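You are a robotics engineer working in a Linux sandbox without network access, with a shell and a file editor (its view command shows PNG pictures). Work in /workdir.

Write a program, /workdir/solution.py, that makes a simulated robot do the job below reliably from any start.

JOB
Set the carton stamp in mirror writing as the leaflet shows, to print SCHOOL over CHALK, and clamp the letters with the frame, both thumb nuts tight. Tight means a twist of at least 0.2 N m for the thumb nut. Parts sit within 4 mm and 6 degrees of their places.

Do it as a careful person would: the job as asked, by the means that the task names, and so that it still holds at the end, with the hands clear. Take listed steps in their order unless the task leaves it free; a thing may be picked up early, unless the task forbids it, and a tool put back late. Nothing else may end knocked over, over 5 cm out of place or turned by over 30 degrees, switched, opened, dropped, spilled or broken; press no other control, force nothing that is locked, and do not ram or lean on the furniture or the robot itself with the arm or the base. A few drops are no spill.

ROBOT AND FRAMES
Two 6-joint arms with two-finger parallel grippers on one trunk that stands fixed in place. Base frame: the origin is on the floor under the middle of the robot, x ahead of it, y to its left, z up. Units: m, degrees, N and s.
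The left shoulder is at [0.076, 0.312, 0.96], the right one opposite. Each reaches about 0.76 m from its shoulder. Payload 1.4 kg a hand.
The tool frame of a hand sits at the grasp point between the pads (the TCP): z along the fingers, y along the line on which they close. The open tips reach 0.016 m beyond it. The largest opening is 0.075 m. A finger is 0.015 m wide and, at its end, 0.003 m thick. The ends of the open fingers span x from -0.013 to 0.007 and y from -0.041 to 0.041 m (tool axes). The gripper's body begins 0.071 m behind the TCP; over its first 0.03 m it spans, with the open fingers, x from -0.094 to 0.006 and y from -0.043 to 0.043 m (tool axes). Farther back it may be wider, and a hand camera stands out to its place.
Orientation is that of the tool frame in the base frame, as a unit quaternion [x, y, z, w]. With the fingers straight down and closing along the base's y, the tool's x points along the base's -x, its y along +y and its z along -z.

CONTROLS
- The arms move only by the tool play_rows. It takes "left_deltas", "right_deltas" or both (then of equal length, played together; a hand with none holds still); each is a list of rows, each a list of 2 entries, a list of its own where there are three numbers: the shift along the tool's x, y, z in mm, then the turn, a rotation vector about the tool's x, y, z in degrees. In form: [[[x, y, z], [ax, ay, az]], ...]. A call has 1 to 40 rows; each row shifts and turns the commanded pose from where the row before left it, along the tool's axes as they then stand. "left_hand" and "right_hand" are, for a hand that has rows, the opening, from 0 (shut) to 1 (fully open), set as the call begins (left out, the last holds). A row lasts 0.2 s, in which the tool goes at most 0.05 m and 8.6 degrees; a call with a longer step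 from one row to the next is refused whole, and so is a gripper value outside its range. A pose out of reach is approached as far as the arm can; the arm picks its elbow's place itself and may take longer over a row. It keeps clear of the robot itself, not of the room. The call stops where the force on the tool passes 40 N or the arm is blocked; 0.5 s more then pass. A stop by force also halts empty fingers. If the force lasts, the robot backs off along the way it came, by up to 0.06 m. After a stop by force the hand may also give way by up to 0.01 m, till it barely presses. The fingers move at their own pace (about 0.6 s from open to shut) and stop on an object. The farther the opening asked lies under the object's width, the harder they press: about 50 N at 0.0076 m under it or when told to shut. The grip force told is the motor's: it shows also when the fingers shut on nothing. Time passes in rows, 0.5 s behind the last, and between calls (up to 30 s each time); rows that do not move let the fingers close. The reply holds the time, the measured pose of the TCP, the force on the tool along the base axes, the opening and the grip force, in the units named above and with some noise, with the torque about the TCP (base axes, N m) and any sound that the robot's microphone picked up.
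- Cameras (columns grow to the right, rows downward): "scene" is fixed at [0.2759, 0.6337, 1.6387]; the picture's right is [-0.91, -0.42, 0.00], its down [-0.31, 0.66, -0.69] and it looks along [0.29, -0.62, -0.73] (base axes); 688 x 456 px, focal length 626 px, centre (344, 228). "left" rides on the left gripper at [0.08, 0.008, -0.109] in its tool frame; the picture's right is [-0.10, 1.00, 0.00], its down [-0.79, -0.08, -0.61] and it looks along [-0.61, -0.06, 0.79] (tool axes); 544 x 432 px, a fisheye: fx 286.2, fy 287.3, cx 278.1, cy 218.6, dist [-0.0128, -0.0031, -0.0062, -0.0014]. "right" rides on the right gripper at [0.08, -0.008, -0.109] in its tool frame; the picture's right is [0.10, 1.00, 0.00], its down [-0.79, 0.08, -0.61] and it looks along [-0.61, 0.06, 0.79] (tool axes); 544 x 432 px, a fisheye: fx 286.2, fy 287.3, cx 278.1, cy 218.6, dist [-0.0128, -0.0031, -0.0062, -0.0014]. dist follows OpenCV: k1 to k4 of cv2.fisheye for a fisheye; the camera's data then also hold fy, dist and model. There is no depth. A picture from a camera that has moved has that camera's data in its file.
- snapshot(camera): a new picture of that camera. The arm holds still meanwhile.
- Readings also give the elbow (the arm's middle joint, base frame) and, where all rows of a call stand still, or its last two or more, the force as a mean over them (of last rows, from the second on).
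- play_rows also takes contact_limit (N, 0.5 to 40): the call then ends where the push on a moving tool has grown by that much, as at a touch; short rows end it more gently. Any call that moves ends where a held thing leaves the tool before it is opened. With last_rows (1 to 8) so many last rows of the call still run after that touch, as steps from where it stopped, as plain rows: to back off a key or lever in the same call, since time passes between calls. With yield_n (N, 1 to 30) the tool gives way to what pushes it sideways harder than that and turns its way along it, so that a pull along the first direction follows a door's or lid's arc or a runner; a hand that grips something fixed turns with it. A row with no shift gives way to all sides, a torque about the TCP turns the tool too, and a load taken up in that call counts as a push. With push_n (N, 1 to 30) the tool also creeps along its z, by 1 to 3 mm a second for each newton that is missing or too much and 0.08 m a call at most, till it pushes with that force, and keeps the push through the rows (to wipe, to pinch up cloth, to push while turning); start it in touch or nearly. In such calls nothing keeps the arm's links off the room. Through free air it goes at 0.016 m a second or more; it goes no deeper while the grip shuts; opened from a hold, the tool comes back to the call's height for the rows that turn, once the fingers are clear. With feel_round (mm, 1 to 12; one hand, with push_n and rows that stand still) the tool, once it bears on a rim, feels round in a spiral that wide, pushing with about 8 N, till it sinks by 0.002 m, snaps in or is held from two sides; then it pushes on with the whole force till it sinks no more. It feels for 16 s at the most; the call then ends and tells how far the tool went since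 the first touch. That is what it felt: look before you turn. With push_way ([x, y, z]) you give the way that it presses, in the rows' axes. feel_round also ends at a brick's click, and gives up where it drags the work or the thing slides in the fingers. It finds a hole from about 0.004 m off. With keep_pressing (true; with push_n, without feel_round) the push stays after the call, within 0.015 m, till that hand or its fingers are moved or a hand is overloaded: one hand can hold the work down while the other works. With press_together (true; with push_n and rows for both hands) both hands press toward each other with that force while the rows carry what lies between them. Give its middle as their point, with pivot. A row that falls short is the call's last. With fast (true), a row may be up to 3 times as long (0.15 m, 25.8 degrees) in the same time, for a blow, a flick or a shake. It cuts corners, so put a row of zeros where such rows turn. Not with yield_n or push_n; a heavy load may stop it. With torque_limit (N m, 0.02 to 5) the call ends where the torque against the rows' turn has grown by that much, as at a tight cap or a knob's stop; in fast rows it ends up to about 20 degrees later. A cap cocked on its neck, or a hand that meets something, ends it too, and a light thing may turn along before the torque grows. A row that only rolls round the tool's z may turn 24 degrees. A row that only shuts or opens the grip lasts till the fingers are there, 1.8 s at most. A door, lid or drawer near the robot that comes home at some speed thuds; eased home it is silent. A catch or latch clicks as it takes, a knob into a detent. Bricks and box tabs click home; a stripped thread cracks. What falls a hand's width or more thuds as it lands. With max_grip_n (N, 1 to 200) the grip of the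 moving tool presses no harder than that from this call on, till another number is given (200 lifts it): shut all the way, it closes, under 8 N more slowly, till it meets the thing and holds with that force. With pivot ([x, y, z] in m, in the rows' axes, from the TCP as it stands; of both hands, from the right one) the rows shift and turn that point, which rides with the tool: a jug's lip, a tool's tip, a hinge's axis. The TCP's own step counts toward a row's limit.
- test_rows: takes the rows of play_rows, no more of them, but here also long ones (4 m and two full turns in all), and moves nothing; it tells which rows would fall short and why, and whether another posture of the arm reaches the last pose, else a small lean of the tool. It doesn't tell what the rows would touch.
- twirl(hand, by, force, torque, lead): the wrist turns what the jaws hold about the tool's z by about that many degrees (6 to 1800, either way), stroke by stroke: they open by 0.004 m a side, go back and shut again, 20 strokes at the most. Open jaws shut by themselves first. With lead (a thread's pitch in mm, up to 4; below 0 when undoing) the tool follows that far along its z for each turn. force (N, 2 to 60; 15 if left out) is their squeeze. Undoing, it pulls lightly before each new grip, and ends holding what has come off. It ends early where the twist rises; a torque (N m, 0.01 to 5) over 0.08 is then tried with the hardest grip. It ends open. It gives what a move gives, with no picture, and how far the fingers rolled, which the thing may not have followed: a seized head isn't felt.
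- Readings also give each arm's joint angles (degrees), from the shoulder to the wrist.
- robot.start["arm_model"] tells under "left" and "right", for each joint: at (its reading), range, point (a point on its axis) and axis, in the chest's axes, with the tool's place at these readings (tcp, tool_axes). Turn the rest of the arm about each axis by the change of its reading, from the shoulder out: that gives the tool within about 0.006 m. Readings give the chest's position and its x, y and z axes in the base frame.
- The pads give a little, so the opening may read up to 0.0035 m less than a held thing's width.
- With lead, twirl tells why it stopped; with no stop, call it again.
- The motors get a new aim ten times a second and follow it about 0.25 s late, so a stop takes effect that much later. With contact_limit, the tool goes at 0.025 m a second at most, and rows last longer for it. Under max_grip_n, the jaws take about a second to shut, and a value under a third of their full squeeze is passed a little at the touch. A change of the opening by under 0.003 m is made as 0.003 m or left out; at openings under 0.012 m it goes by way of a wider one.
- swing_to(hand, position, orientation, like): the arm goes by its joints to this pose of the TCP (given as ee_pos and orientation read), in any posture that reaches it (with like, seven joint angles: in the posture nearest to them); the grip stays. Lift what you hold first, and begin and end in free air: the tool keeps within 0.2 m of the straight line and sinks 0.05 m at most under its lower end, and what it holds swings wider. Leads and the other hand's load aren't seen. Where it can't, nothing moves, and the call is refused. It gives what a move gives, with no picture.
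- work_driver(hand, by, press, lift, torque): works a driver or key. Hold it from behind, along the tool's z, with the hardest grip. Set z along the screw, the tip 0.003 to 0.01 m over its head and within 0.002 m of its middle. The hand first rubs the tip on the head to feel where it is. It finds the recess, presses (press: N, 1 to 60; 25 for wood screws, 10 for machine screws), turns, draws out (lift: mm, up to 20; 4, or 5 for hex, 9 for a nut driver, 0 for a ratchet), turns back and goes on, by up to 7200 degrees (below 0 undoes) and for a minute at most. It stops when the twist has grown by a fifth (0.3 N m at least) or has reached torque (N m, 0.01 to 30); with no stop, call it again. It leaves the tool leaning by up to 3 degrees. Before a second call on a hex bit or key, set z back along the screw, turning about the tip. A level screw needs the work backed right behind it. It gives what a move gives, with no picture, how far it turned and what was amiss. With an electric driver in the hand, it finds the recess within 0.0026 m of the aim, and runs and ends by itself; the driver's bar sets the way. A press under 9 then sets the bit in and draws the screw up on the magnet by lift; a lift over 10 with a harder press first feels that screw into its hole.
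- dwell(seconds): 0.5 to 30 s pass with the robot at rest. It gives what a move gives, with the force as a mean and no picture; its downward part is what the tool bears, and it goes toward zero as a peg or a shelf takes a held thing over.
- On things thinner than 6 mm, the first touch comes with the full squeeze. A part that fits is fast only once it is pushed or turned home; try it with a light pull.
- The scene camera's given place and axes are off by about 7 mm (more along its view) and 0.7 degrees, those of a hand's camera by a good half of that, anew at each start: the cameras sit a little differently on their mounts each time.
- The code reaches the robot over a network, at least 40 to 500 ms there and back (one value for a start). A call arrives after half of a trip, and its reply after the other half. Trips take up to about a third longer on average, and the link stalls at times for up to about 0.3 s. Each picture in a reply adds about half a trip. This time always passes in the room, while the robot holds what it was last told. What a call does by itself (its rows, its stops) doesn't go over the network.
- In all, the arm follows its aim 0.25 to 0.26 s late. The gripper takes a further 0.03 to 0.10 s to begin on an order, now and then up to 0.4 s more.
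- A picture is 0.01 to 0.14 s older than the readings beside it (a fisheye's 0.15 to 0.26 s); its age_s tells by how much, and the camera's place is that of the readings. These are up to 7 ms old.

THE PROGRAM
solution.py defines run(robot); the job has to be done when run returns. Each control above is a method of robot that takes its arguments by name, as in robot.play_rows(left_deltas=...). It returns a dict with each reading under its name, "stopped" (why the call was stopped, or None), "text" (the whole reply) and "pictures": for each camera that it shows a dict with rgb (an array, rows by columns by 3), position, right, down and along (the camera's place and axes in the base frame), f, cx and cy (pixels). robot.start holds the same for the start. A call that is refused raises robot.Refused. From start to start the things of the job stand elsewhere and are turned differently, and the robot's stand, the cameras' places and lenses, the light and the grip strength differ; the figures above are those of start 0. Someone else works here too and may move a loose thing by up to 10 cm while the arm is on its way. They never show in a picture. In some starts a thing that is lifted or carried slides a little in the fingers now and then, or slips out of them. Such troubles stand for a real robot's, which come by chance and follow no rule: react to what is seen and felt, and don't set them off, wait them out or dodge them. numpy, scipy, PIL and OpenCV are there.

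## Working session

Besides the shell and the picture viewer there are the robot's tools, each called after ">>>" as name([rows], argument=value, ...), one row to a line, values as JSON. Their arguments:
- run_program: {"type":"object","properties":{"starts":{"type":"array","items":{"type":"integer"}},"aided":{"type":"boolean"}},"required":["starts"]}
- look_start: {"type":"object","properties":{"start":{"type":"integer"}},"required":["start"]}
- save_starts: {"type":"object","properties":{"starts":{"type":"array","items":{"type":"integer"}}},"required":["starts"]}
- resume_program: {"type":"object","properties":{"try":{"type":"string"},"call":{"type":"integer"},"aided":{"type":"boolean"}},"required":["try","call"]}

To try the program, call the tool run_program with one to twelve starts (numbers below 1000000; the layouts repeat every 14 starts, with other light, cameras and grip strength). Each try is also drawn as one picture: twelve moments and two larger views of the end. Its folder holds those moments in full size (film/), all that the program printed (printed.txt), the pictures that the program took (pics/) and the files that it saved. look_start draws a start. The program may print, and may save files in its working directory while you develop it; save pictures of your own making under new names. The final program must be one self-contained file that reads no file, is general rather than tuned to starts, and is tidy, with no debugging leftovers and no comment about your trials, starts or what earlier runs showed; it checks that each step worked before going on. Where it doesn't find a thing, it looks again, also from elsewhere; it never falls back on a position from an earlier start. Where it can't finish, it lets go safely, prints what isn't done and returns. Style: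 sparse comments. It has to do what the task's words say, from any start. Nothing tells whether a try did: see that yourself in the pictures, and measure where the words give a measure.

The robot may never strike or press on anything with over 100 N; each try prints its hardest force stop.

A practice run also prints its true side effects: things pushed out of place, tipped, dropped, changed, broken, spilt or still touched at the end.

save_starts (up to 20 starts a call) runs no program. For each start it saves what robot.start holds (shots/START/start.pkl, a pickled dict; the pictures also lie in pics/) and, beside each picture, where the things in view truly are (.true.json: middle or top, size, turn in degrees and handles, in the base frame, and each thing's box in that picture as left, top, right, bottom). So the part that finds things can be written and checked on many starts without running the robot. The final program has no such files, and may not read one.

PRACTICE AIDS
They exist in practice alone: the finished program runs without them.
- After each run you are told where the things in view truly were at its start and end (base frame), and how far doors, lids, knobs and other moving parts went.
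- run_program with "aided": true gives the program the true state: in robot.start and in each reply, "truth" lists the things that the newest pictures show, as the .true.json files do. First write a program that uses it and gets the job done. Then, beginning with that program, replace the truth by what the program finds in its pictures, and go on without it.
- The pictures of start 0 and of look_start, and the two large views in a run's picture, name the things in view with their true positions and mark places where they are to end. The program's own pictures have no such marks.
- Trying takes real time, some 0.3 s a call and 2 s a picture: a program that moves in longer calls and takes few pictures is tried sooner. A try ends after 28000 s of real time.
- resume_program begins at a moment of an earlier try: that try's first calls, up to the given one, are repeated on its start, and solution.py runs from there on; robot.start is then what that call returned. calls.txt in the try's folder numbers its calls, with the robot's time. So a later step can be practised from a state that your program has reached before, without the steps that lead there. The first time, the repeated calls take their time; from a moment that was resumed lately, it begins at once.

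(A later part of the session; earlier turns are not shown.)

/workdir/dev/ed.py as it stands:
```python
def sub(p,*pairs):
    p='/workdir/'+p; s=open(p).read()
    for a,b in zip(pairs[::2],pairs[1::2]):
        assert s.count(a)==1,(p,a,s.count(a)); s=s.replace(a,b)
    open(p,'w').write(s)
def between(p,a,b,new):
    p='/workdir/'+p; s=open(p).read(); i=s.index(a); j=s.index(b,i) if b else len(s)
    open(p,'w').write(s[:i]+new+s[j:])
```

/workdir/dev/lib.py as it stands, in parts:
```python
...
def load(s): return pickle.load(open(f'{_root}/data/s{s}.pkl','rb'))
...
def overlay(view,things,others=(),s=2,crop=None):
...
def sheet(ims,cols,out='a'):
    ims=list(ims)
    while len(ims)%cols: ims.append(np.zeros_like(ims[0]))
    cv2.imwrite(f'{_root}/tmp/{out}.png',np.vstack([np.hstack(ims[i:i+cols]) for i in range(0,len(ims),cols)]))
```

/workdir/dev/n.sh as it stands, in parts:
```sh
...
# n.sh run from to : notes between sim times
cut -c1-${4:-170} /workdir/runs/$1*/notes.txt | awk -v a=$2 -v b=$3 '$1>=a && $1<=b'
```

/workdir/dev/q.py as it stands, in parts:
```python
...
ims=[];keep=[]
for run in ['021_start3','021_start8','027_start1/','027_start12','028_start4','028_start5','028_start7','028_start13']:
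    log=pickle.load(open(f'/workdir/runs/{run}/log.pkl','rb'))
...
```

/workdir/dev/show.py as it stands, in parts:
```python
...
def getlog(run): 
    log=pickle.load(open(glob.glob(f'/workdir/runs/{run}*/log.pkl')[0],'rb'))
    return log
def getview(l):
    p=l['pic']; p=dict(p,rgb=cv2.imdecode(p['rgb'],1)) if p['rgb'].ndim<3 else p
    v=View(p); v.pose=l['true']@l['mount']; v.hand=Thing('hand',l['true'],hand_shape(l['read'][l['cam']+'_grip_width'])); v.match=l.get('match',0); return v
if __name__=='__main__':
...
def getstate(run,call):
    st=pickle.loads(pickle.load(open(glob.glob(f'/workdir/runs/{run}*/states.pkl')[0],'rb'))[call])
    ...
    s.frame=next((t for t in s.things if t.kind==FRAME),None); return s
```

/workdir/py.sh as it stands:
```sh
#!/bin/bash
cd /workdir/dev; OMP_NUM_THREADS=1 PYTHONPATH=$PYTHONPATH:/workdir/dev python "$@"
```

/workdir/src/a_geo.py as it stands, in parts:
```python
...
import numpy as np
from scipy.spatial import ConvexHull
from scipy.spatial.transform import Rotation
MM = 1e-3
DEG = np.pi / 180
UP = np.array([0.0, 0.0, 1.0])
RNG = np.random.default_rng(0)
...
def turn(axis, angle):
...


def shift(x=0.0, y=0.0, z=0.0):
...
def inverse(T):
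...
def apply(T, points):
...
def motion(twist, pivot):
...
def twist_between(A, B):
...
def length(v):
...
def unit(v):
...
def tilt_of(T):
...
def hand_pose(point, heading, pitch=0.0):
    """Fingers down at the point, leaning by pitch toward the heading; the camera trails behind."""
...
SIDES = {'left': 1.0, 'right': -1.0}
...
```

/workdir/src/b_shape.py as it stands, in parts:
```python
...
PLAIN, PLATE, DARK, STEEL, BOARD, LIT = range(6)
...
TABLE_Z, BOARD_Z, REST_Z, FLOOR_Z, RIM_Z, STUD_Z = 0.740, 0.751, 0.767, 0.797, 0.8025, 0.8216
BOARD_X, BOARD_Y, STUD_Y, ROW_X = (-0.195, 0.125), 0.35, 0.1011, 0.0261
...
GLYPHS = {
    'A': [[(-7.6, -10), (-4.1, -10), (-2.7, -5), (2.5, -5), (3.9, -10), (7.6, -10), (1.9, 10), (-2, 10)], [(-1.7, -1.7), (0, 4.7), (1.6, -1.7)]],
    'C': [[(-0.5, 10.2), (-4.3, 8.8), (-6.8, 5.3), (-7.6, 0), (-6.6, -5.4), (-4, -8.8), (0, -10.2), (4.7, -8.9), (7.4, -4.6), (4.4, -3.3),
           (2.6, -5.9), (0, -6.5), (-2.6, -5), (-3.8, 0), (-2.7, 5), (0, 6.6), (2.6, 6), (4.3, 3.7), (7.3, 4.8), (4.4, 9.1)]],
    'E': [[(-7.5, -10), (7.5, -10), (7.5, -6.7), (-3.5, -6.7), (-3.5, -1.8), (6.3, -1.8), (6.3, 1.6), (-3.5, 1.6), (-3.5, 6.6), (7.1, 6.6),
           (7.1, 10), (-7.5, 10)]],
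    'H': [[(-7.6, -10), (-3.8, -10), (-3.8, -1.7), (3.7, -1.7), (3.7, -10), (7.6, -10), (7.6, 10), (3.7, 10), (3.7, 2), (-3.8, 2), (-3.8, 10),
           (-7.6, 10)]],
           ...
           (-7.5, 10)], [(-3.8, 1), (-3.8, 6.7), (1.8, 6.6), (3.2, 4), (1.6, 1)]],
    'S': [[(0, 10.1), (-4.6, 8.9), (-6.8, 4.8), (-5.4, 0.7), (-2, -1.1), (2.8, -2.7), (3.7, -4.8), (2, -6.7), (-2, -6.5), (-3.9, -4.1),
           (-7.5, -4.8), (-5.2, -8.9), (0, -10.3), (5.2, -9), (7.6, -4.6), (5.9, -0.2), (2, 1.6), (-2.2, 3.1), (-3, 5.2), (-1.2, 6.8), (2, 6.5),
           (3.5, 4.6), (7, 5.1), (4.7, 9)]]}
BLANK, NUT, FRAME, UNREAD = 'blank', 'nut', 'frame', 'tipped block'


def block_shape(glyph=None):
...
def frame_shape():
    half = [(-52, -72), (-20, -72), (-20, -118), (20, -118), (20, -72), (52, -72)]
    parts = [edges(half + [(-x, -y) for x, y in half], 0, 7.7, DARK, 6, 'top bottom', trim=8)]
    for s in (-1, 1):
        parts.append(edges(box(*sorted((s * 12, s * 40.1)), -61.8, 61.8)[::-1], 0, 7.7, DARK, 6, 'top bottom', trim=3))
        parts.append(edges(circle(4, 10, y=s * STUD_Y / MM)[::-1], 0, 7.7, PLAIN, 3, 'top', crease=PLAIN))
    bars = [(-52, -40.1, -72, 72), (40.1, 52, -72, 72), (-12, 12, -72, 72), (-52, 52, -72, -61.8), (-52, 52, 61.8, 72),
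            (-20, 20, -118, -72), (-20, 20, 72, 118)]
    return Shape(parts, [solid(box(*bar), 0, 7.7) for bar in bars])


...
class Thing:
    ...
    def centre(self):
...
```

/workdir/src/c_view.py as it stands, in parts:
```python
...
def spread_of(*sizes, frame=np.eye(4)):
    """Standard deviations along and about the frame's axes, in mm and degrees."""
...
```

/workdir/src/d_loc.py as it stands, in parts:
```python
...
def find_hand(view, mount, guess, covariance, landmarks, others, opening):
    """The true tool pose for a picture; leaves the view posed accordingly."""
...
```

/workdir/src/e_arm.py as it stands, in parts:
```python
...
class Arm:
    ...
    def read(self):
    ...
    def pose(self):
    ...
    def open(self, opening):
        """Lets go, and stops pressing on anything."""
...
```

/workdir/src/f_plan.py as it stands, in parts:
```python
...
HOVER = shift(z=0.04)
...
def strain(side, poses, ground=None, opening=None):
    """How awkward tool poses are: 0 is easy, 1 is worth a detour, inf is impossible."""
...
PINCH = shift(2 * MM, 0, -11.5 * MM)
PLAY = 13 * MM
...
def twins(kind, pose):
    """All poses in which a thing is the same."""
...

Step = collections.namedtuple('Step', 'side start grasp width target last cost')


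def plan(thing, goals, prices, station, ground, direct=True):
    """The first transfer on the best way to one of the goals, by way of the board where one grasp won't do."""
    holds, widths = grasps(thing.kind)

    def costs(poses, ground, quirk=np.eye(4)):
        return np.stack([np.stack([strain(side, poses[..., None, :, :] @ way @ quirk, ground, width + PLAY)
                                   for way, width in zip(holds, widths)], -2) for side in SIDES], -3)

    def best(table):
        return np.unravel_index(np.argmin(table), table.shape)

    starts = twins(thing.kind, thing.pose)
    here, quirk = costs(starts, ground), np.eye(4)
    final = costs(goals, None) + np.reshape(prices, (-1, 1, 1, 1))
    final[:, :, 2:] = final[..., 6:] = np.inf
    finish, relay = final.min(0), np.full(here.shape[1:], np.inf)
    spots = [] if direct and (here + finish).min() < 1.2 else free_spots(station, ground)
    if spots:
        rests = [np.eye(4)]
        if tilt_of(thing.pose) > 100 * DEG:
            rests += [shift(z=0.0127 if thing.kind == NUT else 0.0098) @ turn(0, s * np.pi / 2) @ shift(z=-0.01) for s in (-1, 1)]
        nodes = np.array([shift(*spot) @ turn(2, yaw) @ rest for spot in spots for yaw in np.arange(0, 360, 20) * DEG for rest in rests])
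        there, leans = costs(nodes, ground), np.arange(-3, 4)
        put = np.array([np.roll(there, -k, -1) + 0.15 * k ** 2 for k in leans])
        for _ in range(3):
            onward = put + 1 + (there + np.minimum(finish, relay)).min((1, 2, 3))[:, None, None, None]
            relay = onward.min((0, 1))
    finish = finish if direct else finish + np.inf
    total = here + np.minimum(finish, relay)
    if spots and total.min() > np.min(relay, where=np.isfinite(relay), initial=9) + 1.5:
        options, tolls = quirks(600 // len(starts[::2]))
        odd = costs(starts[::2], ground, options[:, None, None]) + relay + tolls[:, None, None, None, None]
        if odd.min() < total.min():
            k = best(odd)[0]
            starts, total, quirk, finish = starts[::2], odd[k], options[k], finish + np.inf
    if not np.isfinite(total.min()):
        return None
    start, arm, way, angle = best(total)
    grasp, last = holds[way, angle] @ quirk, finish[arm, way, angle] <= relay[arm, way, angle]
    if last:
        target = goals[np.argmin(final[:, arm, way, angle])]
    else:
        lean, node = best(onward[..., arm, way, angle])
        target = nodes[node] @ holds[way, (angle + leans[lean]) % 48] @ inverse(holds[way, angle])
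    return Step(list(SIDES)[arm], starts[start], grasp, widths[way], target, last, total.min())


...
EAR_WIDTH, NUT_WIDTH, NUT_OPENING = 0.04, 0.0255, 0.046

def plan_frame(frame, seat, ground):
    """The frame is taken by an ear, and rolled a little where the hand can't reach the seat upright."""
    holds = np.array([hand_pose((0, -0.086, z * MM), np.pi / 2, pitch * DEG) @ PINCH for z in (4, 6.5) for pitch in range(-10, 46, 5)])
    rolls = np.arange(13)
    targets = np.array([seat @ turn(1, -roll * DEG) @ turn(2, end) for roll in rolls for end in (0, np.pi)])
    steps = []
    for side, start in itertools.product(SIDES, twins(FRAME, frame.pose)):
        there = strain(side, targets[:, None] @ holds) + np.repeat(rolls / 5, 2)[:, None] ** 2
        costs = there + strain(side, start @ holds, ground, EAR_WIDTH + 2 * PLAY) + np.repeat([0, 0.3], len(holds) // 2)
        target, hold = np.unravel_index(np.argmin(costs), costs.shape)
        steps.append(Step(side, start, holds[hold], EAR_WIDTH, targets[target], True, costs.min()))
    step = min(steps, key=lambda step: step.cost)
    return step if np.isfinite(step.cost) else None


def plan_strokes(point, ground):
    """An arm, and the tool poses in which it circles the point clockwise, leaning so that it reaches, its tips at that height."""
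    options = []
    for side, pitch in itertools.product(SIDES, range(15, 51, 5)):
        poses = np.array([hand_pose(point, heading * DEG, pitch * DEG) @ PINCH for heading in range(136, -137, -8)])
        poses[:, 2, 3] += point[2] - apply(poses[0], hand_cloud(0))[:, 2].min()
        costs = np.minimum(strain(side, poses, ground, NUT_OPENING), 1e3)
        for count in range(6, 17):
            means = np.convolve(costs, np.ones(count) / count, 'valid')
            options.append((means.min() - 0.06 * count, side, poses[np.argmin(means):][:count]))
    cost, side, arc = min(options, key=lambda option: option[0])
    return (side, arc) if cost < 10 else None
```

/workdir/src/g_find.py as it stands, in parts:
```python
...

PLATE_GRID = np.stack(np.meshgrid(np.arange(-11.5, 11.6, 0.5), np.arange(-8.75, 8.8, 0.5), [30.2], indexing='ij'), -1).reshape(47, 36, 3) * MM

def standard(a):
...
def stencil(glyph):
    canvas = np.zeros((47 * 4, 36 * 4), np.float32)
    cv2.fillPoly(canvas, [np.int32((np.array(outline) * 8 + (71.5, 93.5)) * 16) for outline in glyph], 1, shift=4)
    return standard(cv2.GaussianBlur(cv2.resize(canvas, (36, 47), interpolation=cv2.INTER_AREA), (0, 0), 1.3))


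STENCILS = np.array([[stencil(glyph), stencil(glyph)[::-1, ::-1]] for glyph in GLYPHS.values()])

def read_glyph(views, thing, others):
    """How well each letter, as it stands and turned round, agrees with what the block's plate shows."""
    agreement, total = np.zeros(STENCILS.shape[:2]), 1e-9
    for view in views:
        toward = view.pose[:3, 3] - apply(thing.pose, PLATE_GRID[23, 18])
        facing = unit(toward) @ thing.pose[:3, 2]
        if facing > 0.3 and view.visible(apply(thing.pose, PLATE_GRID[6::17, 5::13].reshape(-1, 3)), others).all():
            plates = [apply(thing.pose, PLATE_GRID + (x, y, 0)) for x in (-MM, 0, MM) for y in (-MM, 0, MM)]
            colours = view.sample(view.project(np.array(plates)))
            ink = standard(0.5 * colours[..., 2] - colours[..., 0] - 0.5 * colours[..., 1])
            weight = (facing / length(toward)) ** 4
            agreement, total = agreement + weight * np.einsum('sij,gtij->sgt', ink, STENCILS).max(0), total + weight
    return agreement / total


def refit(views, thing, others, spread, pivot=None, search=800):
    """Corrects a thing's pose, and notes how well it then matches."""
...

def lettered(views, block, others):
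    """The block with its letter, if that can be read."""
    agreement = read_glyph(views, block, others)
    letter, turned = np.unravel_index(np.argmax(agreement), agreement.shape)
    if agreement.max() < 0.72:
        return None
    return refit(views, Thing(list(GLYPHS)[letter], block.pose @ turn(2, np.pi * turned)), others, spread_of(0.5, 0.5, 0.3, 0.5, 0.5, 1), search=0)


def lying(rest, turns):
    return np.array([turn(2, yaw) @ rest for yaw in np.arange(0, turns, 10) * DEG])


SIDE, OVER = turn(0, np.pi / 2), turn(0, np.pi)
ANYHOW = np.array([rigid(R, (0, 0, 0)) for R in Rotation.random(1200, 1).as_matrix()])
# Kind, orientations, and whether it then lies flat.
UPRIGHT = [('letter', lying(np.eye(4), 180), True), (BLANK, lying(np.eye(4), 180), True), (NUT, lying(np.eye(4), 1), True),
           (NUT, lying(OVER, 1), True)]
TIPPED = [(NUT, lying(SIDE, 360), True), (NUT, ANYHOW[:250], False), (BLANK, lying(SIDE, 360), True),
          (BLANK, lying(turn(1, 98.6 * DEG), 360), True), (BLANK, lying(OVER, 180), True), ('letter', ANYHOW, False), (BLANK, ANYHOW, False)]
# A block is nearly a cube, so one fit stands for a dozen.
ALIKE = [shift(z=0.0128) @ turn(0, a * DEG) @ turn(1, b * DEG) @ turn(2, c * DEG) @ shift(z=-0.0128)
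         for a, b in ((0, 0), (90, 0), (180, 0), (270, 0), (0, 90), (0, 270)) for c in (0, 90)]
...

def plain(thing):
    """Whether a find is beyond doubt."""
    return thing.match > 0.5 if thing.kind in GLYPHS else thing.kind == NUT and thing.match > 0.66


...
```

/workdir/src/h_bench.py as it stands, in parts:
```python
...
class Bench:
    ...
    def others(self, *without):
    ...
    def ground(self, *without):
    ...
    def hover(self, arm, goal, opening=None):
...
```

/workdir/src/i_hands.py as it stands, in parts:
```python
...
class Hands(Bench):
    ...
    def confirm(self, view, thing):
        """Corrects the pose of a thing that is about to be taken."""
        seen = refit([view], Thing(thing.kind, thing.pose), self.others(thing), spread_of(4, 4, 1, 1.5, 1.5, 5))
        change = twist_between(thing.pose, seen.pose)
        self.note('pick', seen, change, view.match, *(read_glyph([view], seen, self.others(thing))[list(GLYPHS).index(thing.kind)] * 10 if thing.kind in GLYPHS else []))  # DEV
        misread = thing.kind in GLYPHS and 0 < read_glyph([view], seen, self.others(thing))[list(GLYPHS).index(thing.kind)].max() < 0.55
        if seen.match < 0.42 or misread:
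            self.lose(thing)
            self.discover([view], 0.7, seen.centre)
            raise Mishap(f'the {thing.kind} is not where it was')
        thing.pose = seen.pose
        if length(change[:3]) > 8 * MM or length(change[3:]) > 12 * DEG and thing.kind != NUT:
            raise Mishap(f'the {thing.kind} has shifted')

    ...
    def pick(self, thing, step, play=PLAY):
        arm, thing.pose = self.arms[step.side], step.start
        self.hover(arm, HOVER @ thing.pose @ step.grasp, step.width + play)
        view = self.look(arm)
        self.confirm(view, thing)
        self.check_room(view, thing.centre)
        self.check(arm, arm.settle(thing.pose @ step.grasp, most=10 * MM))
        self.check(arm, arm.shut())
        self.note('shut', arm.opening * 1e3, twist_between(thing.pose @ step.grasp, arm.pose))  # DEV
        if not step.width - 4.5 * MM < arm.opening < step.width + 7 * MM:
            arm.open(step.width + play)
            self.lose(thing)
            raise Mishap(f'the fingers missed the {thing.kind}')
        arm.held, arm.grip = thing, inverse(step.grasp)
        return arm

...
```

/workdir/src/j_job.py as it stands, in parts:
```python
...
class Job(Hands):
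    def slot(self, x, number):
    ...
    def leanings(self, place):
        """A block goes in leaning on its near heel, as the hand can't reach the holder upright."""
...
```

View /workdir/tmp/a.png

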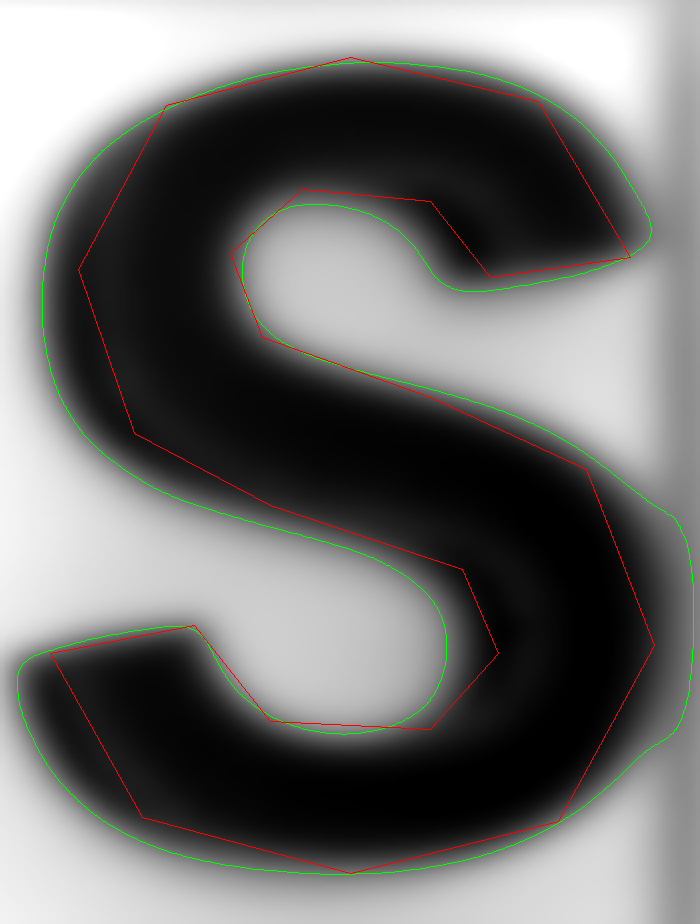

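```bash
cd /workdir && cp -r src src_028 && cat > /tmp/e.py <<'E'
exec(open('/workdir/dev/ed.py').read())
between('src/b_shape.py',"    'S': [[(0, 10.1)","BLANK, NUT, FRAME","""    'S': [[(0, 10.1), (-3.6, 9.4), (-6.1, 7.5), (-7, 4.4), (-5.9, 1.2), (-2.6, -1), (2.2, -2.6), (3.4, -4.6), (2.2, -6.5), (-0.3, -7), (-2.6, -6.2),
           (-3.9, -4.1), (-7.7, -4.8), (-6.5, -7.8), (-3.9, -9.6), (0, -10.2), (3.9, -9.5), (6.6, -7.5), (7.6, -4.2), (6.4, -0.7), (2.8, 1.4), (-2, 3),
           (-3.1, 4.8), (-2, 6.4), (0.2, 6.8), (2, 6.1), (3.2, 4.4), (7, 5.2), (5.8, 8), (3.4, 9.6)]]}
""")
sub('src/g_find.py',"[30.2], indexing","[30], indexing",
"    return standard(cv2.GaussianBlur(cv2.resize(canvas, (36, 47), interpolation=cv2.INTER_AREA), (0, 0), 1.3))","    return cv2.GaussianBlur(cv2.resize(canvas, (36, 47), interpolation=cv2.INTER_AREA), (0, 0), 1.3)",
"""        toward = view.pose[:3, 3] - apply(thing.pose, PLATE_GRID[23, 18])
        facing = unit(toward) @ thing.pose[:3, 2]
""","""        toward = apply(inverse(thing.pose), view.pose[:3, 3]) - PLATE_GRID[23, 18]
        facing = unit(toward)[2]
""",
"""            weight = (facing / length(toward)) ** 4
            agreement, total = agreement + weight * np.einsum('sij,gtij->sgt', ink, STENCILS).max(0), total + weight
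""","""            relief = np.max([ndimage.shift(STENCILS, (0, 0, *toward[:2] / toward[2] * wall), order=1) for wall in (-1.5, 0, 1.5)], 0)
            weight = (facing / length(toward)) ** 4
            agreement, total = agreement + weight * np.einsum('sij,gtij->sgt', ink, standard(relief)).max(0), total + weight
""")
sub('src/a_geo.py',"from scipy.spatial import ConvexHull","from scipy import ndimage\nfrom scipy.spatial import ConvexHull")
E
python /tmp/e.py; cat > /tmp/s2.py <<'E'
import sys,glob,pickle,time
import show
from show import *
old={}
for f in sorted(glob.glob('/workdir/src_028/*.py')): exec(open(f).read(),old)
rows=[]
for run in ('028_start4','028_start7','028_start13','028_start5','027_start1'):
    log=getlog(run)
    for i,l in list(enumerate(log))[18:200:3]:
        if l['match']<0.5: continue
        v=getview(l); th=[Thing(k,p) for k,p in l['things']]
        for t in th:
            if t.kind in GLYPHS and length(t.centre-v.pose[:3,3])<0.3 and (t.kind=='S' or RNG.random()<0.15):
                o=[x for x in th if x is not t]
                if not read_glyph([v],t,o).any(): continue
                s=refit([v],Thing(t.kind,t.pose),o,spread_of(2,2,1,1,1,3))
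                if s.match<0.5: continue
                b=refit([v],Thing('letter',s.pose),o,spread_of(2,2,.4,.5,.5,5),search=0)
                k=list(GLYPHS).index(t.kind); r=[]
                for f in (old['read_glyph'],read_glyph):
                    t0=time.time(); a=f([v],b,o); r+=[a[k,0],a[k,0]-a[k,1],np.delete(a,k,0).max(),time.time()-t0]
                rows.append((t.kind,r))
for k in GLYPHS:
    a=np.array([r for kk,r in rows if kk==k])
    if len(a): print(k,len(a),'own',np.percentile(a[:,0],[0,10,50]),np.percentile(a[:,4],[0,10,50]),'flip',np.percentile(a[:,1],[0,10,50]).round(3),np.percentile(a[:,5],[0,10,50]).round(3),'other',a[:,2].max().round(2),a[:,6].max().round(2),(a[:,4]-a[:,6]).min().round(2))
print(a[:,3].mean(),a[:,7].mean())
E
time ./py.sh /tmp/s2.py
```

```text
A 4 own [0.78 0.79 0.83] [0.81 0.82 0.88] flip [0.46 0.47 0.59] [0.48 0.5  0.64] other 0.61 0.68 0.13
C 15 own [0.78 0.8  0.89] [0.88 0.89 0.94] flip [0.17 0.24 0.34] [0.14 0.21 0.42] other 0.8 0.87 0.03
E 5 own [0.73 0.78 0.88] [0.89 0.9  0.94] flip [0.11 0.2  0.39] [0.12 0.19 0.38] other 0.65 0.78 0.11
H 13 own [0.72 0.77 0.84] [0.85 0.89 0.92] flip [-0.02 -0.01 -0.  ] [-0.02 -0.01  0.  ] other 0.65 0.8 0.08
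K 5 own [0.74 0.75 0.78] [0.87 0.88 0.91] flip [0.58 0.61 0.71] [0.6  0.64 0.78] other 0.57 0.72 0.19
L 12 own [0.83 0.85 0.9 ] [0.92 0.94 0.96] flip [1.09 1.12 1.19] [1.23 1.25 1.28] other 0.57 0.66 0.29
O 17 own [0.72 0.75 0.86] [0.86 0.89 0.93] flip [-0. -0.  0.] [-0. -0. -0.] other 0.84 0.86 0.07
R 1 own [0.91 0.91 0.91] [0.97 0.97 0.97] flip [0.41 0.41 0.41] [0.52 0.52 0.52] other 0.6 0.6 0.37
S 31 own [0.   0.69 0.84] [0.   0.88 0.91] flip [0.   0.02 0.04] [0.   0.03 0.05] other 0.64 0.72 0.0
0.003603266131493353 0.019578649151709773
real	0m17.312s
user	0m16.560s
sys	0m0.866s
```

```bash
cd /workdir && sed -e "s/t.kind=='S' or RNG.random()<0.15/t.kind in 'SCO'/" -e "s/^for k in GLYPHS:/for k in 'SCO':\n    a=np.array([r for kk,r in rows if kk==k and r[0]>0]); print(k,np.percentile(a[:,0]-a[:,2],[0,3,10,50]),np.percentile(a[:,4]-a[:,6],[0,3,10,50]),np.percentile(a[:,1],[0,3,10,50])*10,np.percentile(a[:,5],[0,3,10,50])*10)/" -e 's/18:200:3/9:200:2/' /tmp/s2.py > /tmp/s3.py; time ./py.sh /tmp/s3.py
```

```text
S [0.11 0.16 0.2  0.26] [0.07 0.14 0.26 0.31] [0.09 0.12 0.17 0.35] [0.1  0.17 0.27 0.46]
S 58 own [0.   0.75 0.86] [0.   0.87 0.93] flip [0.   0.02 0.04] [0.   0.03 0.05] other 0.64 0.79 0.0
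C [-0.1   0.09  0.12  0.17] [-0.08  0.07  0.12  0.19] [-0.7   2.31  2.82  3.57] [-0.19  2.09  2.95  4.05]
C 126 own [0.   0.76 0.87] [0.   0.88 0.93] flip [-0.07  0.28  0.36] [-0.02  0.28  0.4 ] other 0.82 0.88 -0.08
O [-0.02  0.07  0.09  0.13] [0.05 0.07 0.1  0.16] [-0.01 -0.01 -0.   -0.  ] [-0.01 -0.01 -0.01 -0.  ]
O 148 own [0.   0.75 0.85] [0.   0.85 0.93] flip [-0. -0. -0.] [-0. -0.  0.] other 0.84 0.87 0.0
0.0036749839782714844 0.020081141510525265
real	0m44.220s
user	0m42.836s
sys	0m1.627s
```

```bash
cd /workdir && cat > /tmp/e.py <<'E'
exec(open('/workdir/dev/ed.py').read())
sub('src/b_shape.py',"""(-3.8, -1.7), (3.7, -1.7), (3.7, -10), (7.6, -10), (7.6, 10), (3.7, 10), (3.7, 2), (-3.8, 2), (-3.8, 10),""",
 """(-3.8, -1.8), (3.8, -1.8), (3.8, -10), (7.6, -10), (7.6, 10), (3.8, 10), (3.8, 1.8), (-3.8, 1.8), (-3.8, 10),""")
between('src/g_find.py',"def lettered(","def lying(",'''def lettered(views, block, others):
    """The block with its letter, if that can be read."""
    for least in (0.68, 0.79):
        agreement = read_glyph(views, block, others)
        if agreement.max() < least:
            return None
        letter, turned = np.unravel_index(np.argmax(agreement), agreement.shape)
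        block = Thing(list(GLYPHS)[letter], block.pose @ turn(2, np.pi * turned))
        refit(views, block, others, spread_of(0.5, 0.5, 0.3, 0.5, 0.5, 1), search=0)
    return block


def misread(views, thing, others):
    """Whether the pictures show another letter on the block, or its letter turned round."""
    if thing.kind not in GLYPHS:
        return False
    agreement = read_glyph(views, thing, others)
    own = agreement[list(GLYPHS).index(thing.kind), 0]
    return 0 < own < 0.6 or own < agreement.max() - 0.015


''')
sub('src/i_hands.py',"""        misread = thing.kind in GLYPHS and 0 < read_glyph([view], seen, self.others(thing))[list(GLYPHS).index(thing.kind)].max() < 0.55
        if seen.match < 0.42 or misread:""","""        if seen.match < least_match(thing) or misread([view], seen, self.others(thing)):""",
"""        self.hover(arm, HOVER @ thing.pose @ step.grasp, step.width + play)
""","""        closing = (thing.pose @ step.grasp)[:3, 1]
        self.hover(arm, shift(*unit(UP - closing[2] * closing) * HOVER[2, 3]) @ thing.pose @ step.grasp, step.width + play)
""",
"arm.held, arm.grip = thing, inverse(step.grasp)","arm.held, arm.grip = thing, inverse(step.hold)")
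sub('src/f_plan.py',"'side start grasp width target last cost'","'side start grasp hold width target last cost'",
'''def plan(thing, goals, prices, station, ground, direct=True):
    """The first transfer on the best way to one of the goals, by way of the board where one grasp won't do."""
''','''def plan(thing, goals, prices, station, ground, direct=True):
    """The first transfer on the best way to one of the goals; a tipped thing may have to be laid down again first."""
    steps = [plan_by([np.eye(4)], thing, goals, prices, station, ground, direct)]
    if steps[0].cost > 3 and tilt_of(thing.pose) > 45 * DEG:
        rests = [turn(0, s * np.pi / 2) for s in (-1, 1)]
        if thing.kind != NUT and tilt_of(thing.pose) < 135 * DEG:
            rests = [max(rests + [turn(1, s * ON_END) for s in (-1, 1)], key=lambda rest: rest[2, :3] @ thing.pose[2, :3])]
        rests = [shift(*-t.centre[:2], -t.lowest) @ t.pose for t in (Thing(thing.kind, rest) for rest in rests)]
        steps.append(plan_by([np.eye(4)] + rests, thing, goals, prices, station, ground, direct))
    return steps[-1] if np.isfinite(steps[-1].cost) else None


def plan_by(rests, thing, goals, prices, station, ground, direct):
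    """Where one grasp won't do, the thing is set down on the board in one of the rests and taken anew."""
''',
'''        rests = [np.eye(4)]
        if tilt_of(thing.pose) > 100 * DEG:
            rests += [shift(z=0.0127 if thing.kind == NUT else 0.0098) @ turn(0, s * np.pi / 2) @ shift(z=-0.01) for s in (-1, 1)]
''','',
'''    if not np.isfinite(total.min()):
        return None
''','',
"starts[start], grasp, widths[way]","starts[start], grasp, holds[way, angle], widths[way]")
between('src/f_plan.py',"def plan_frame(","def plan_strokes(",'''def plan_frame(frame, seat, ground):
    """The frame is taken by an ear; the hand rolls a little where it can't reach upright."""
    holds = np.array([hand_pose((0, -0.086, z * MM), np.pi / 2, pitch * DEG) @ PINCH for z in (4, 6.5) for pitch in range(-10, 46, 5)])
    rolls = np.arange(13)
    targets = np.array([seat @ turn(1, -roll * DEG) @ turn(2, end) for roll in rolls for end in (0, np.pi)])
    steps = []
    for side, start, roll in itertools.product(SIDES, twins(FRAME, frame.pose), range(-12, 13, 3)):
        takes = motion(np.array([0, 0, 0, 0, roll * DEG, 0]), frame.shape.centre) @ holds
        there = strain(side, targets[:, None] @ holds) + np.repeat(rolls / 5, 2)[:, None] ** 2 + np.repeat([0, 0.3], len(holds) // 2)
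        costs = there + strain(side, start @ takes, ground, EAR_WIDTH + 2 * PLAY) + abs(roll)
        target, hold = np.unravel_index(np.argmin(costs), costs.shape)
        steps.append(Step(side, start, takes[hold], holds[hold], EAR_WIDTH, targets[target], True, costs.min()))
    step = min(steps, key=lambda step: step.cost)
    return step if np.isfinite(step.cost) else None


''')
sub('src/g_find.py',"turn(1, 98.6 * DEG)","turn(1, ON_END)","def plain(thing):",'''def least_match(thing):
    """The dark frame stands out less than the other parts."""
    return 0.33 if thing.kind == FRAME else 0.42


def plain(thing):''')
sub('src/b_shape.py',"BLANK, NUT, FRAME, UNREAD = 'blank', 'nut', 'frame', 'tipped block'\n","BLANK, NUT, FRAME, UNREAD = 'blank', 'nut', 'frame', 'tipped block'\nON_END = 98.6 * DEG  # how far a block tips over its foot\n")
E
python /tmp/e.py; cat > /tmp/p.py <<'E'
from show import *
j=getstate('028_start5',293)
for t in j.loose:
    if t.kind in('K','L'):
        t0=time.time(); s=plan(t,*j.leanings(j.slot(-ROW_X,4)),j.station,j.ground(t))
        print(t.kind,t.centre,tilt_of(t.pose)/DEG,time.time()-t0,s and (s.side,s.cost,s.last,s.target[:3,3],tilt_of(s.target)/DEG))
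E
./py.sh /tmp/p.py; grep -n -E "frame" runs/02[678]*/notes.txt | cut -c1-190
```

```text
runs/027_start1/notes.txt:155:798 c335 #85 STEP lay_frame
runs/027_start1/notes.txt:156:798 c335 #85 plan frame m0.64 e354 (-135,-0,771) y0 t0 left 7.00 2.29
runs/027_start1/notes.txt:157:811 c339 #86 pick frame m0.58 e38 (-135,-0,771) y-180 t0 [-0.1 -0.2 -0.1 0.0 0.2 -0.0] 0.66
runs/027_start1/notes.txt:159:823 c344 #87 held frame m0.35 e-5 (-1,6,853) y-179 t6 [0.3 0.3 -1.0 -0.3 -0.6 -0.1] 0.72
runs/027_start1/notes.txt:160:830 c348 #88 held frame m0.38 e-0 (-2,1,841) y-179 t7 [-0.2 0.6 0.1 -0.2 -0.1 -0.2] 0.77
runs/027_start1/notes.txt:166:854 c357 #89 sits frame m0.52 e17 (-0,3,807) y0 t0 [0.0 2.9 1.0 -0.1 -0.2 -0.2] 0.47
runs/027_start12/notes.txt:163:970 c350 #94 STEP lay_frame
runs/027_start12/notes.txt:164:970 c350 #94 plan frame m0.59 e306 (-135,-0,771) y-0 t0 right 0.00 0.03
runs/027_start12/notes.txt:165:984 c354 #95 pick frame m0.74 e66 (-135,-0,771) y-0 t0 [-0.0 -0.0 0.1 -0.0 0.0 0.0] 0.77
runs/027_start12/notes.txt:167:995 c359 #96 held frame m0.67 e32 (-2,-2,846) y0 t1 [-0.8 0.7 1.9 -0.1 0.0 -0.4] 0.79
runs/027_start12/notes.txt:168:998 c361 #97 held frame m0.62 e27 (-1,1,838) y0 t0 [0.1 -0.0 -0.0 -0.0 0.0 0.0] 0.78
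runs/027_start12/notes.txt:175:1027 c371 #98 sits frame m0.49 e10 (-2,1,808) y-0 t0 [-1.2 0.9 1.4 -0.2 -0.2 -0.1] 0.58
runs/028_start13/notes.txt:157:774 c317 #83 STEP lay_frame
runs/028_start13/notes.txt:158:774 c317 #83 plan frame m0.56 e258 (-135,-0,771) y0 t0 right 0.00 0.13
runs/028_start13/notes.txt:159:780 c320 #84 pick frame m0.69 e55 (-135,0,771) y1 t0 [-0.1 0.2 -0.1 -0.0 -0.1 0.1] 0.72
runs/028_start13/notes.txt:161:795 c326 #85 held frame m0.63 e28 (-0,-0,846) y-0 t0 [-1.4 -0.4 -0.3 0.6 -0.5 0.2] 0.80
runs/028_start13/notes.txt:162:798 c328 #86 held frame m0.66 e32 (-0,-2,838) y1 t0 [-0.2 -0.1 0.3 -0.2 -0.0 0.1] 0.77
runs/028_start13/notes.txt:169:829 c339 #87 sits frame m0.53 e17 (-1,0,807) y0 t0 [-0.2 0.1 0.9 0.0 -0.2 -0.2] 0.64
runs/028_start4/notes.txt:208:1315 c469 #131 STEP lay_frame
runs/028_start4/notes.txt:209:1315 c469 #131 plan frame m0.60 e308 (-135,-0,771) y0 t0 right 8.00 2.80
runs/028_start4/notes.txt:210:1324 c472 #132 pick frame m0.80 e73 (-135,-1,771) y0 t0 [-0.0 -0.3 0.3 -0.1 0.0 0.0] 0.79
runs/028_start4/notes.txt:212:1338 c478 #133 held frame m0.72 e32 (-6,-3,866) y-0 t8 [-0.1 -0.1 -1.2 0.2 -0.2 -0.0] 0.83
runs/028_start4/notes.txt:213:1343 c481 #134 held frame m0.56 e16 (-5,-2,846) y-0 t8 [0.2 0.0 -0.1 -0.1 0.1 -0.0] 0.83
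runs/028_start4/notes.txt:218:1366 c490 #135 sits frame m0.42 e4 (-1,-1,807) y0 t1 [-0.1 -1.2 1.0 0.1 0.5 0.3] 0.46
runs/028_start4/notes.txt:219:1366 c490 #135 MISHAP the frame does not sit on the holder
runs/028_start4/notes.txt:220:1383 c497 #138 frame frame m0.44 e17 (0,-2,807) y0 t0
runs/028_start4/notes.txt:221:1383 c497 #138 MISHAP no hand can take the frame
runs/028_start4/notes.txt:222:1406 c498 #138 MISHAP no hand can take the frame
runs/028_start4/notes.txt:223:1408 c499 #138 MISHAP no hand can take the frame
runs/028_start4/notes.txt:224:1409 c500 #138 MISHAP no hand can take the frame
runs/028_start4/notes.txt:225:1411 c501 #138 MISHAP no hand can take the frame
runs/028_start4/notes.txt:226:1413 c502 #138 MISHAP no hand can take the frame
runs/028_start7/notes.txt:387:1841 c567 #182 STEP lay_frame
runs/028_start7/notes.txt:388:1841 c567 #182 plan frame m0.61 e301 (-135,0,771) y0 t0 right 7.00 2.23
runs/028_start7/notes.txt:389:1847 c570 #183 pick frame m0.66 e51 (-135,-0,771) y-0 t0 [-0.1 -0.2 0.2 -0.1 0.0 -0.0] 0.75
runs/028_start7/notes.txt:391:1864 c577 #184 held frame m0.61 e26 (-0,0,857) y-1 t7 [-0.1 -1.3 0.1 0.4 0.2 0.7] 0.79
runs/028_start7/notes.txt:392:1872 c581 #185 held frame m0.53 e17 (1,1,846) y-0 t7 [0.1 -0.0 0.2 -0.1 0.1 0.0] 0.77
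runs/028_start7/notes.txt:397:1892 c589 #186 sits frame m0.60 e25 (0,1,807) y0 t0 [0.7 0.8 1.1 0.1 0.2 0.3] 0.50
```

```bash
cd /workdir && cat > /tmp/p.py <<'E'
from show import *
st=pickle.load(open('/workdir/runs/028_start5/states.pkl','rb')); print(list(st))
j=getstate('028_start5',293); print([(t.kind,round(tilt_of(t.pose)/DEG)) for t in j.loose])
ims=[]
for run,i in (('028_start4',135),('027_start1',89),('027_start1',87),('027_start12',98)):
    l=getlog(run)[i]; v=getview(l); th=[Thing(k,p) for k,p in l['things']]
    stn=th[0]; fr=[t for t in th if t.kind==FRAME][-1]; th=[t for t in th if t.kind!=FRAME]
    if i!=87: fr.pose=stn.pose@shift(-.5*MM,0,RIM_Z)
    pose,fit=find_hand(v,l['mount'],l['true'],np.diag([2*MM]*3+[.5*DEG]*3)**2,[stn,fr] if i!=87 else [stn],th[1:]+([fr] if i==87 else []),l['read'][l['cam']+'_grip_width'])
    s=refit([v],Thing(FRAME,fr.pose),th,spread_of(1.5,2,1.5,3,3,2)); print(fit.match,s.match,twist_between(fr.pose,s.pose)*np.repeat([1e3,57],3))
    ims.append(overlay(v,th+[s],s=2)[40:680,160:940])
sheet(ims,2)
E
./py.sh /tmp/p.py
```

```text
[51, 79, 107, 129, 146, 162, 179, 208, 223, 255, 293]
[('E', 1), ('R', 1), ('nut', 0), ('nut', 0), ('blank', 0), ('tipped block', 89)]
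0.5747906604346795 0.40473850584214455 [ 0.32 -0.61  0.83  0.03  0.51  0.32]
0.48346022398067723 0.2153090812632528 [ 1.93 -0.27 -3.75  1.03 -1.39  1.19]
0.7480843647630723 0.0 [0. 0. 0. 0. 0. 0.]
0.6238280593048753 0.5292648124966258 [ 0.12 -0.68  0.94 -0.02  0.08 -0.24]
```

View /workdir/tmp/a.png

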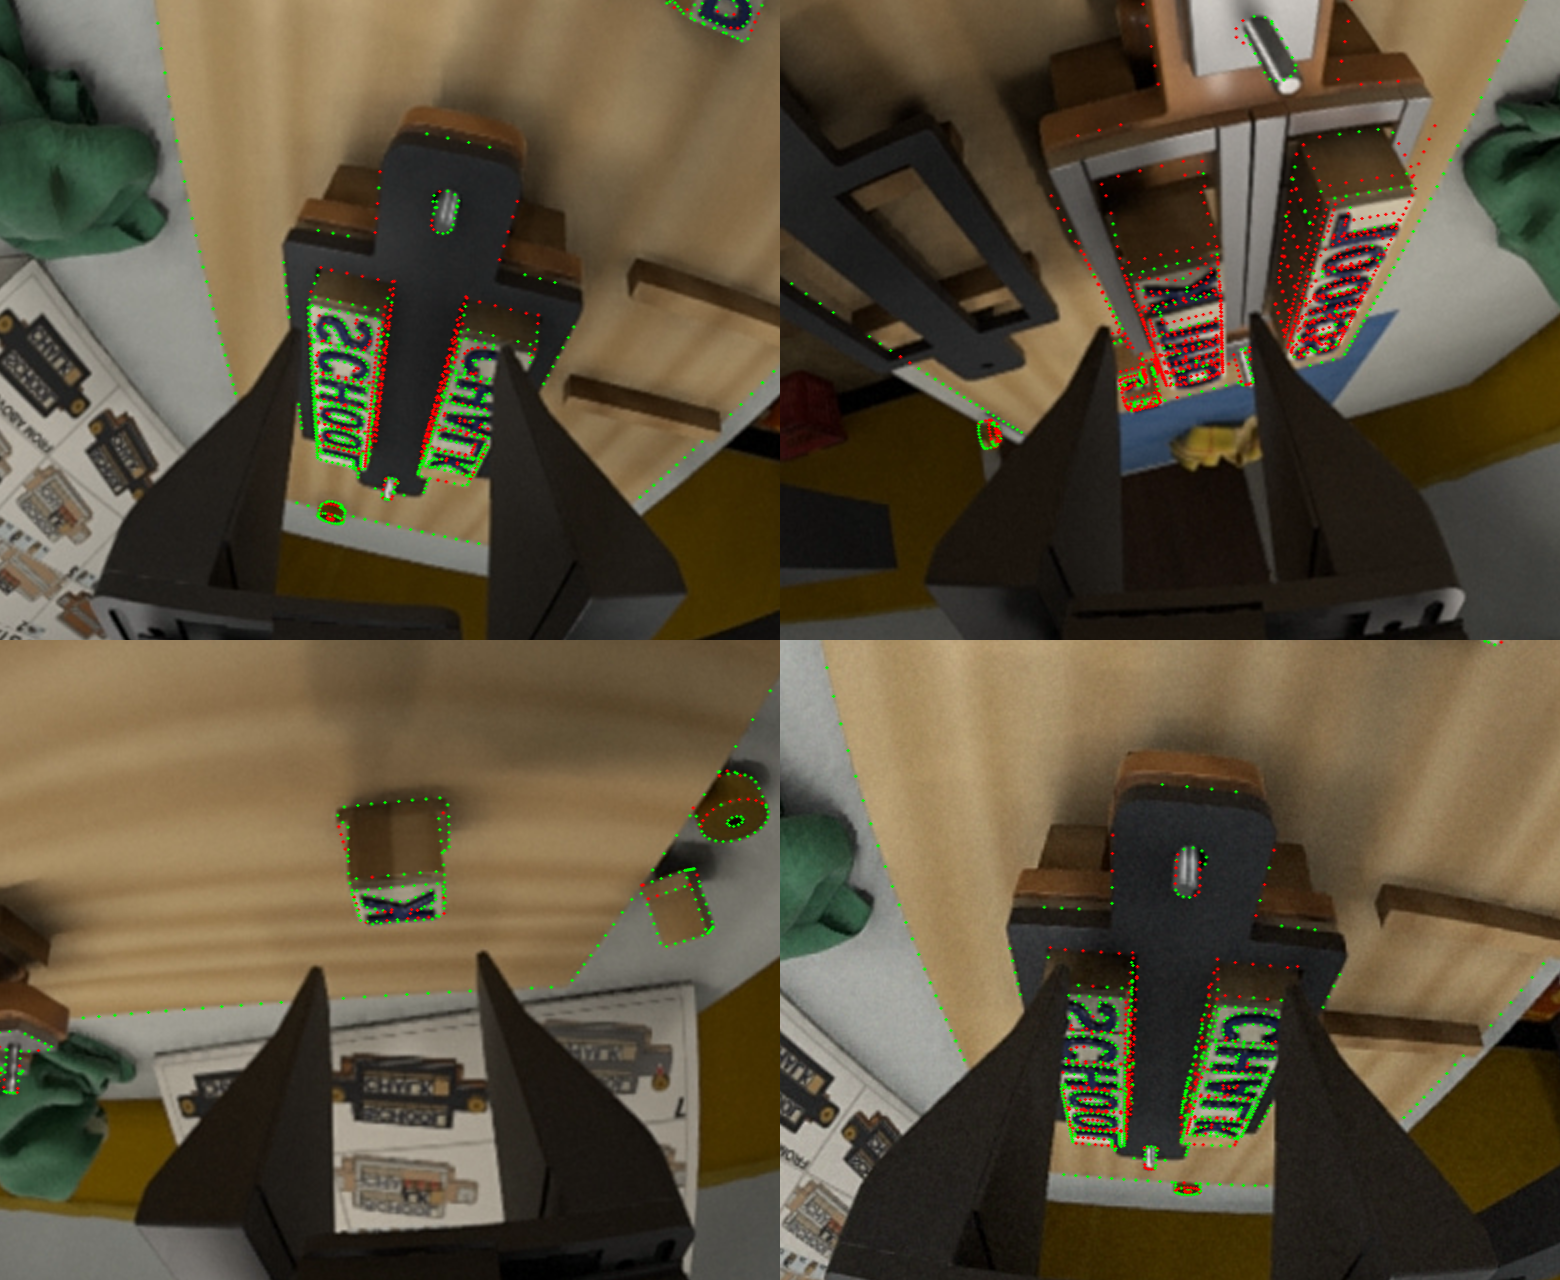

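```bash
cd /workdir && sed -i "s#runs/{run}\*/#runs/{run}/#" dev/show.py dev/y.py && sed -i 's#runs/$1\*/#runs/$1/#' dev/n.sh && cat > /tmp/e.py <<'E'
exec(open('/workdir/dev/ed.py').read())
sub('src/b_shape.py',"-61.8, 61.8)[::-1], 0, 7.7, DARK, 6, 'top bottom', trim=3))","-61.8, 61.8)[::-1], 0, 7.7, PLAIN, 6, 'top bottom', trim=3))")
E
python /tmp/e.py; cat > /tmp/p.py <<'E'
from show import *
ims=[]
for run,idx in (('028_start4',(130,131,132,133,134,135,136,137,138)),('027_start1',(84,85,86,87,88,89)),('027_start12',(93,94,96,97,98)),('028_start13',(82,83,85,86,87)),('028_start7',(181,182,184,185,186))):
  log=getlog(run)
  for i in idx:
    l=log[i]; v=getview(l); th=[Thing(k,p) for k,p in l['things']]
    stn=th[0]; fr=([t for t in th if t.kind==FRAME] or [None])[-1]; th=[t for t in th if t.kind!=FRAME]
    seat=Thing(FRAME,stn.pose@shift(-.5*MM,0,RIM_Z))
    o=''
    if l['tag'] in('held','pick'): o=refit([v],Thing(FRAME,fr.pose),th,spread_of(1.5,2,1.5,3,3,2)).match
    pose,fit=find_hand(v,l['mount'],l['true'],np.diag([2*MM]*3+[.5*DEG]*3)**2,[stn,seat],th[1:],l['read'][l['cam']+'_grip_width'])
    s=refit([v],Thing(FRAME,seat.pose),th,spread_of(1.5,2,1.5,3,3,2)); print(run,i,l['tag'],'%.2f %.2f'%(fit.match,s.match),s.shown,twist_between(seat.pose,s.pose)*np.repeat([1e3,57],3),o)
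j=getstate('028_start5',293)
for t in j.loose:
    if t.kind in(UNREAD,):
        t0=time.time(); s=plan(t,*j.leanings(j.slot(-ROW_X,4)),j.station,j.ground(t),False)
        print(t.kind,t.centre,tilt_of(t.pose)/DEG,time.time()-t0,s and (s.side,s.cost,s.last,s.target[:3,3],tilt_of(s.target)/DEG))
E
./py.sh /tmp/p.py
```

```text
028_start4 130  0.55 0.44 121 [-0.76  0.06 -0.11  0.56 -7.16  0.42] 
028_start4 131 plan 0.55 0.44 116 [ 0.41  0.95 -0.9   0.26 -8.36  0.37] 
028_start4 132 shut 0.45 0.44 61 [ 0.57 -0.93 -1.02  1.83 -6.28  0.7 ] 
028_start4 133 held 0.34 0.28 107 [-1.43 -0.64  0.27  0.59  2.72  0.81] 0.8070771257818459
028_start4 134 feel 0.35 0.15 82 [ 2.27 -0.17 -1.47  5.36  7.29 -0.28] 
028_start4 135 MISHAP 0.64 0.57 113 [ 0.47 -0.39  0.58  0.18  0.49  0.32] 
028_start4 136  0.63 0.65 123 [-0.19  0.01  0.13  0.19  0.04  0.41] 
028_start4 137  0.64 0.67 121 [ 0.06 -0.15  0.14 -0.2  -0.29 -0.13] 
028_start4 138 stat 0.76 0.76 118 [-0.16  0.03  0.34  0.1  -0.19  0.23] 
027_start1 84  0.43 0.35 93 [ 2.19  1.04  0.29  1.53 -3.86  1.65] 
027_start1 85 plan 0.59 0.39 112 [ 0.17 -1.04 -1.04  1.62 -4.8   1.38] 
027_start1 86 shut 0.50 0.47 72 [-0.35  0.84 -0.14 -0.07 -0.56 -2.05] 
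027_start1 87 held 0.44 0.31 115 [ 0.79  4.33 -1.41 -3.53 -4.66  0.45] 0.5473068819570849
027_start1 88 feel 0.46 0.42 91 [ 0.61 -1.01 -6.8  -1.29  0.82 -0.47] 
027_start1 89 plan 0.71 0.71 128 [ 0.04 -0.07  0.15 -0.18  0.05  0.01] 
027_start12 93  0.51 0.39 89 [-2.15 -1.44 -0.96 -3.67 -3.1  -2.94] 
027_start12 94 plan 0.48 0.43 81 [-2.28 -0.47 -5.8   2.28  0.93  3.72] 
027_start12 96 held 0.39 0.25 103 [-1.25  1.95  1.03  3.94  3.81 -0.5 ] 0.7489176373174065
027_start12 97 feel 0.39 0.22 90 [-0.45  1.28 -1.58  5.27  2.96 -0.02] 
027_start12 98 plan 0.72 0.69 106 [ 0.13 -0.68  0.85 -0.02  0.05 -0.21] 
028_start13 82  0.47 0.31 113 [-0.87 -0.86 -3.37  0.41  1.07  0.22] 
028_start13 83 plan 0.52 0.38 109 [ 0.15 -0.8   1.64 -5.57  0.01  0.5 ] 
028_start13 85 held 0.42 0.18 93 [-2.55 -4.21  0.95  5.87  1.07 -2.1 ] 0.6819736607664868
028_start13 86 feel 0.38 0.35 101 [ 0.22  0.3   1.39  1.25 -2.44  1.03] 
028_start13 87 plan 0.70 0.64 105 [ 0.24 -0.61  0.74  0.03  0.02 -0.21] 
028_start7 181  0.52 0.48 89 [-0.63 -1.11 -2.14 -2.4  -4.99 -2.63] 
028_start7 182 plan 0.54 0.43 107 [-0.46 -0.55 -4.98  0.88  3.43  0.08] 
028_start7 184 held 0.40 0.23 95 [ 1.79 -0.87 -3.16  6.91 -0.36 -0.47] 0.6943430303482552
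028_start7 185 feel 0.42 0.22 103 [-2.37 -0.7  -3.61  0.93 -0.42  2.11] 
028_start7 186 plan 0.71 0.74 112 [-0.26 -1.09  1.08  0.09  0.07  0.16] 
tipped block [0.54 0.37 0.75] 89.39922328217972 2.001939058303833 ('left', np.float64(2.3740643389112854), np.False_, array([0.4 , 0.19, 0.76]), np.float64(90.0))
```

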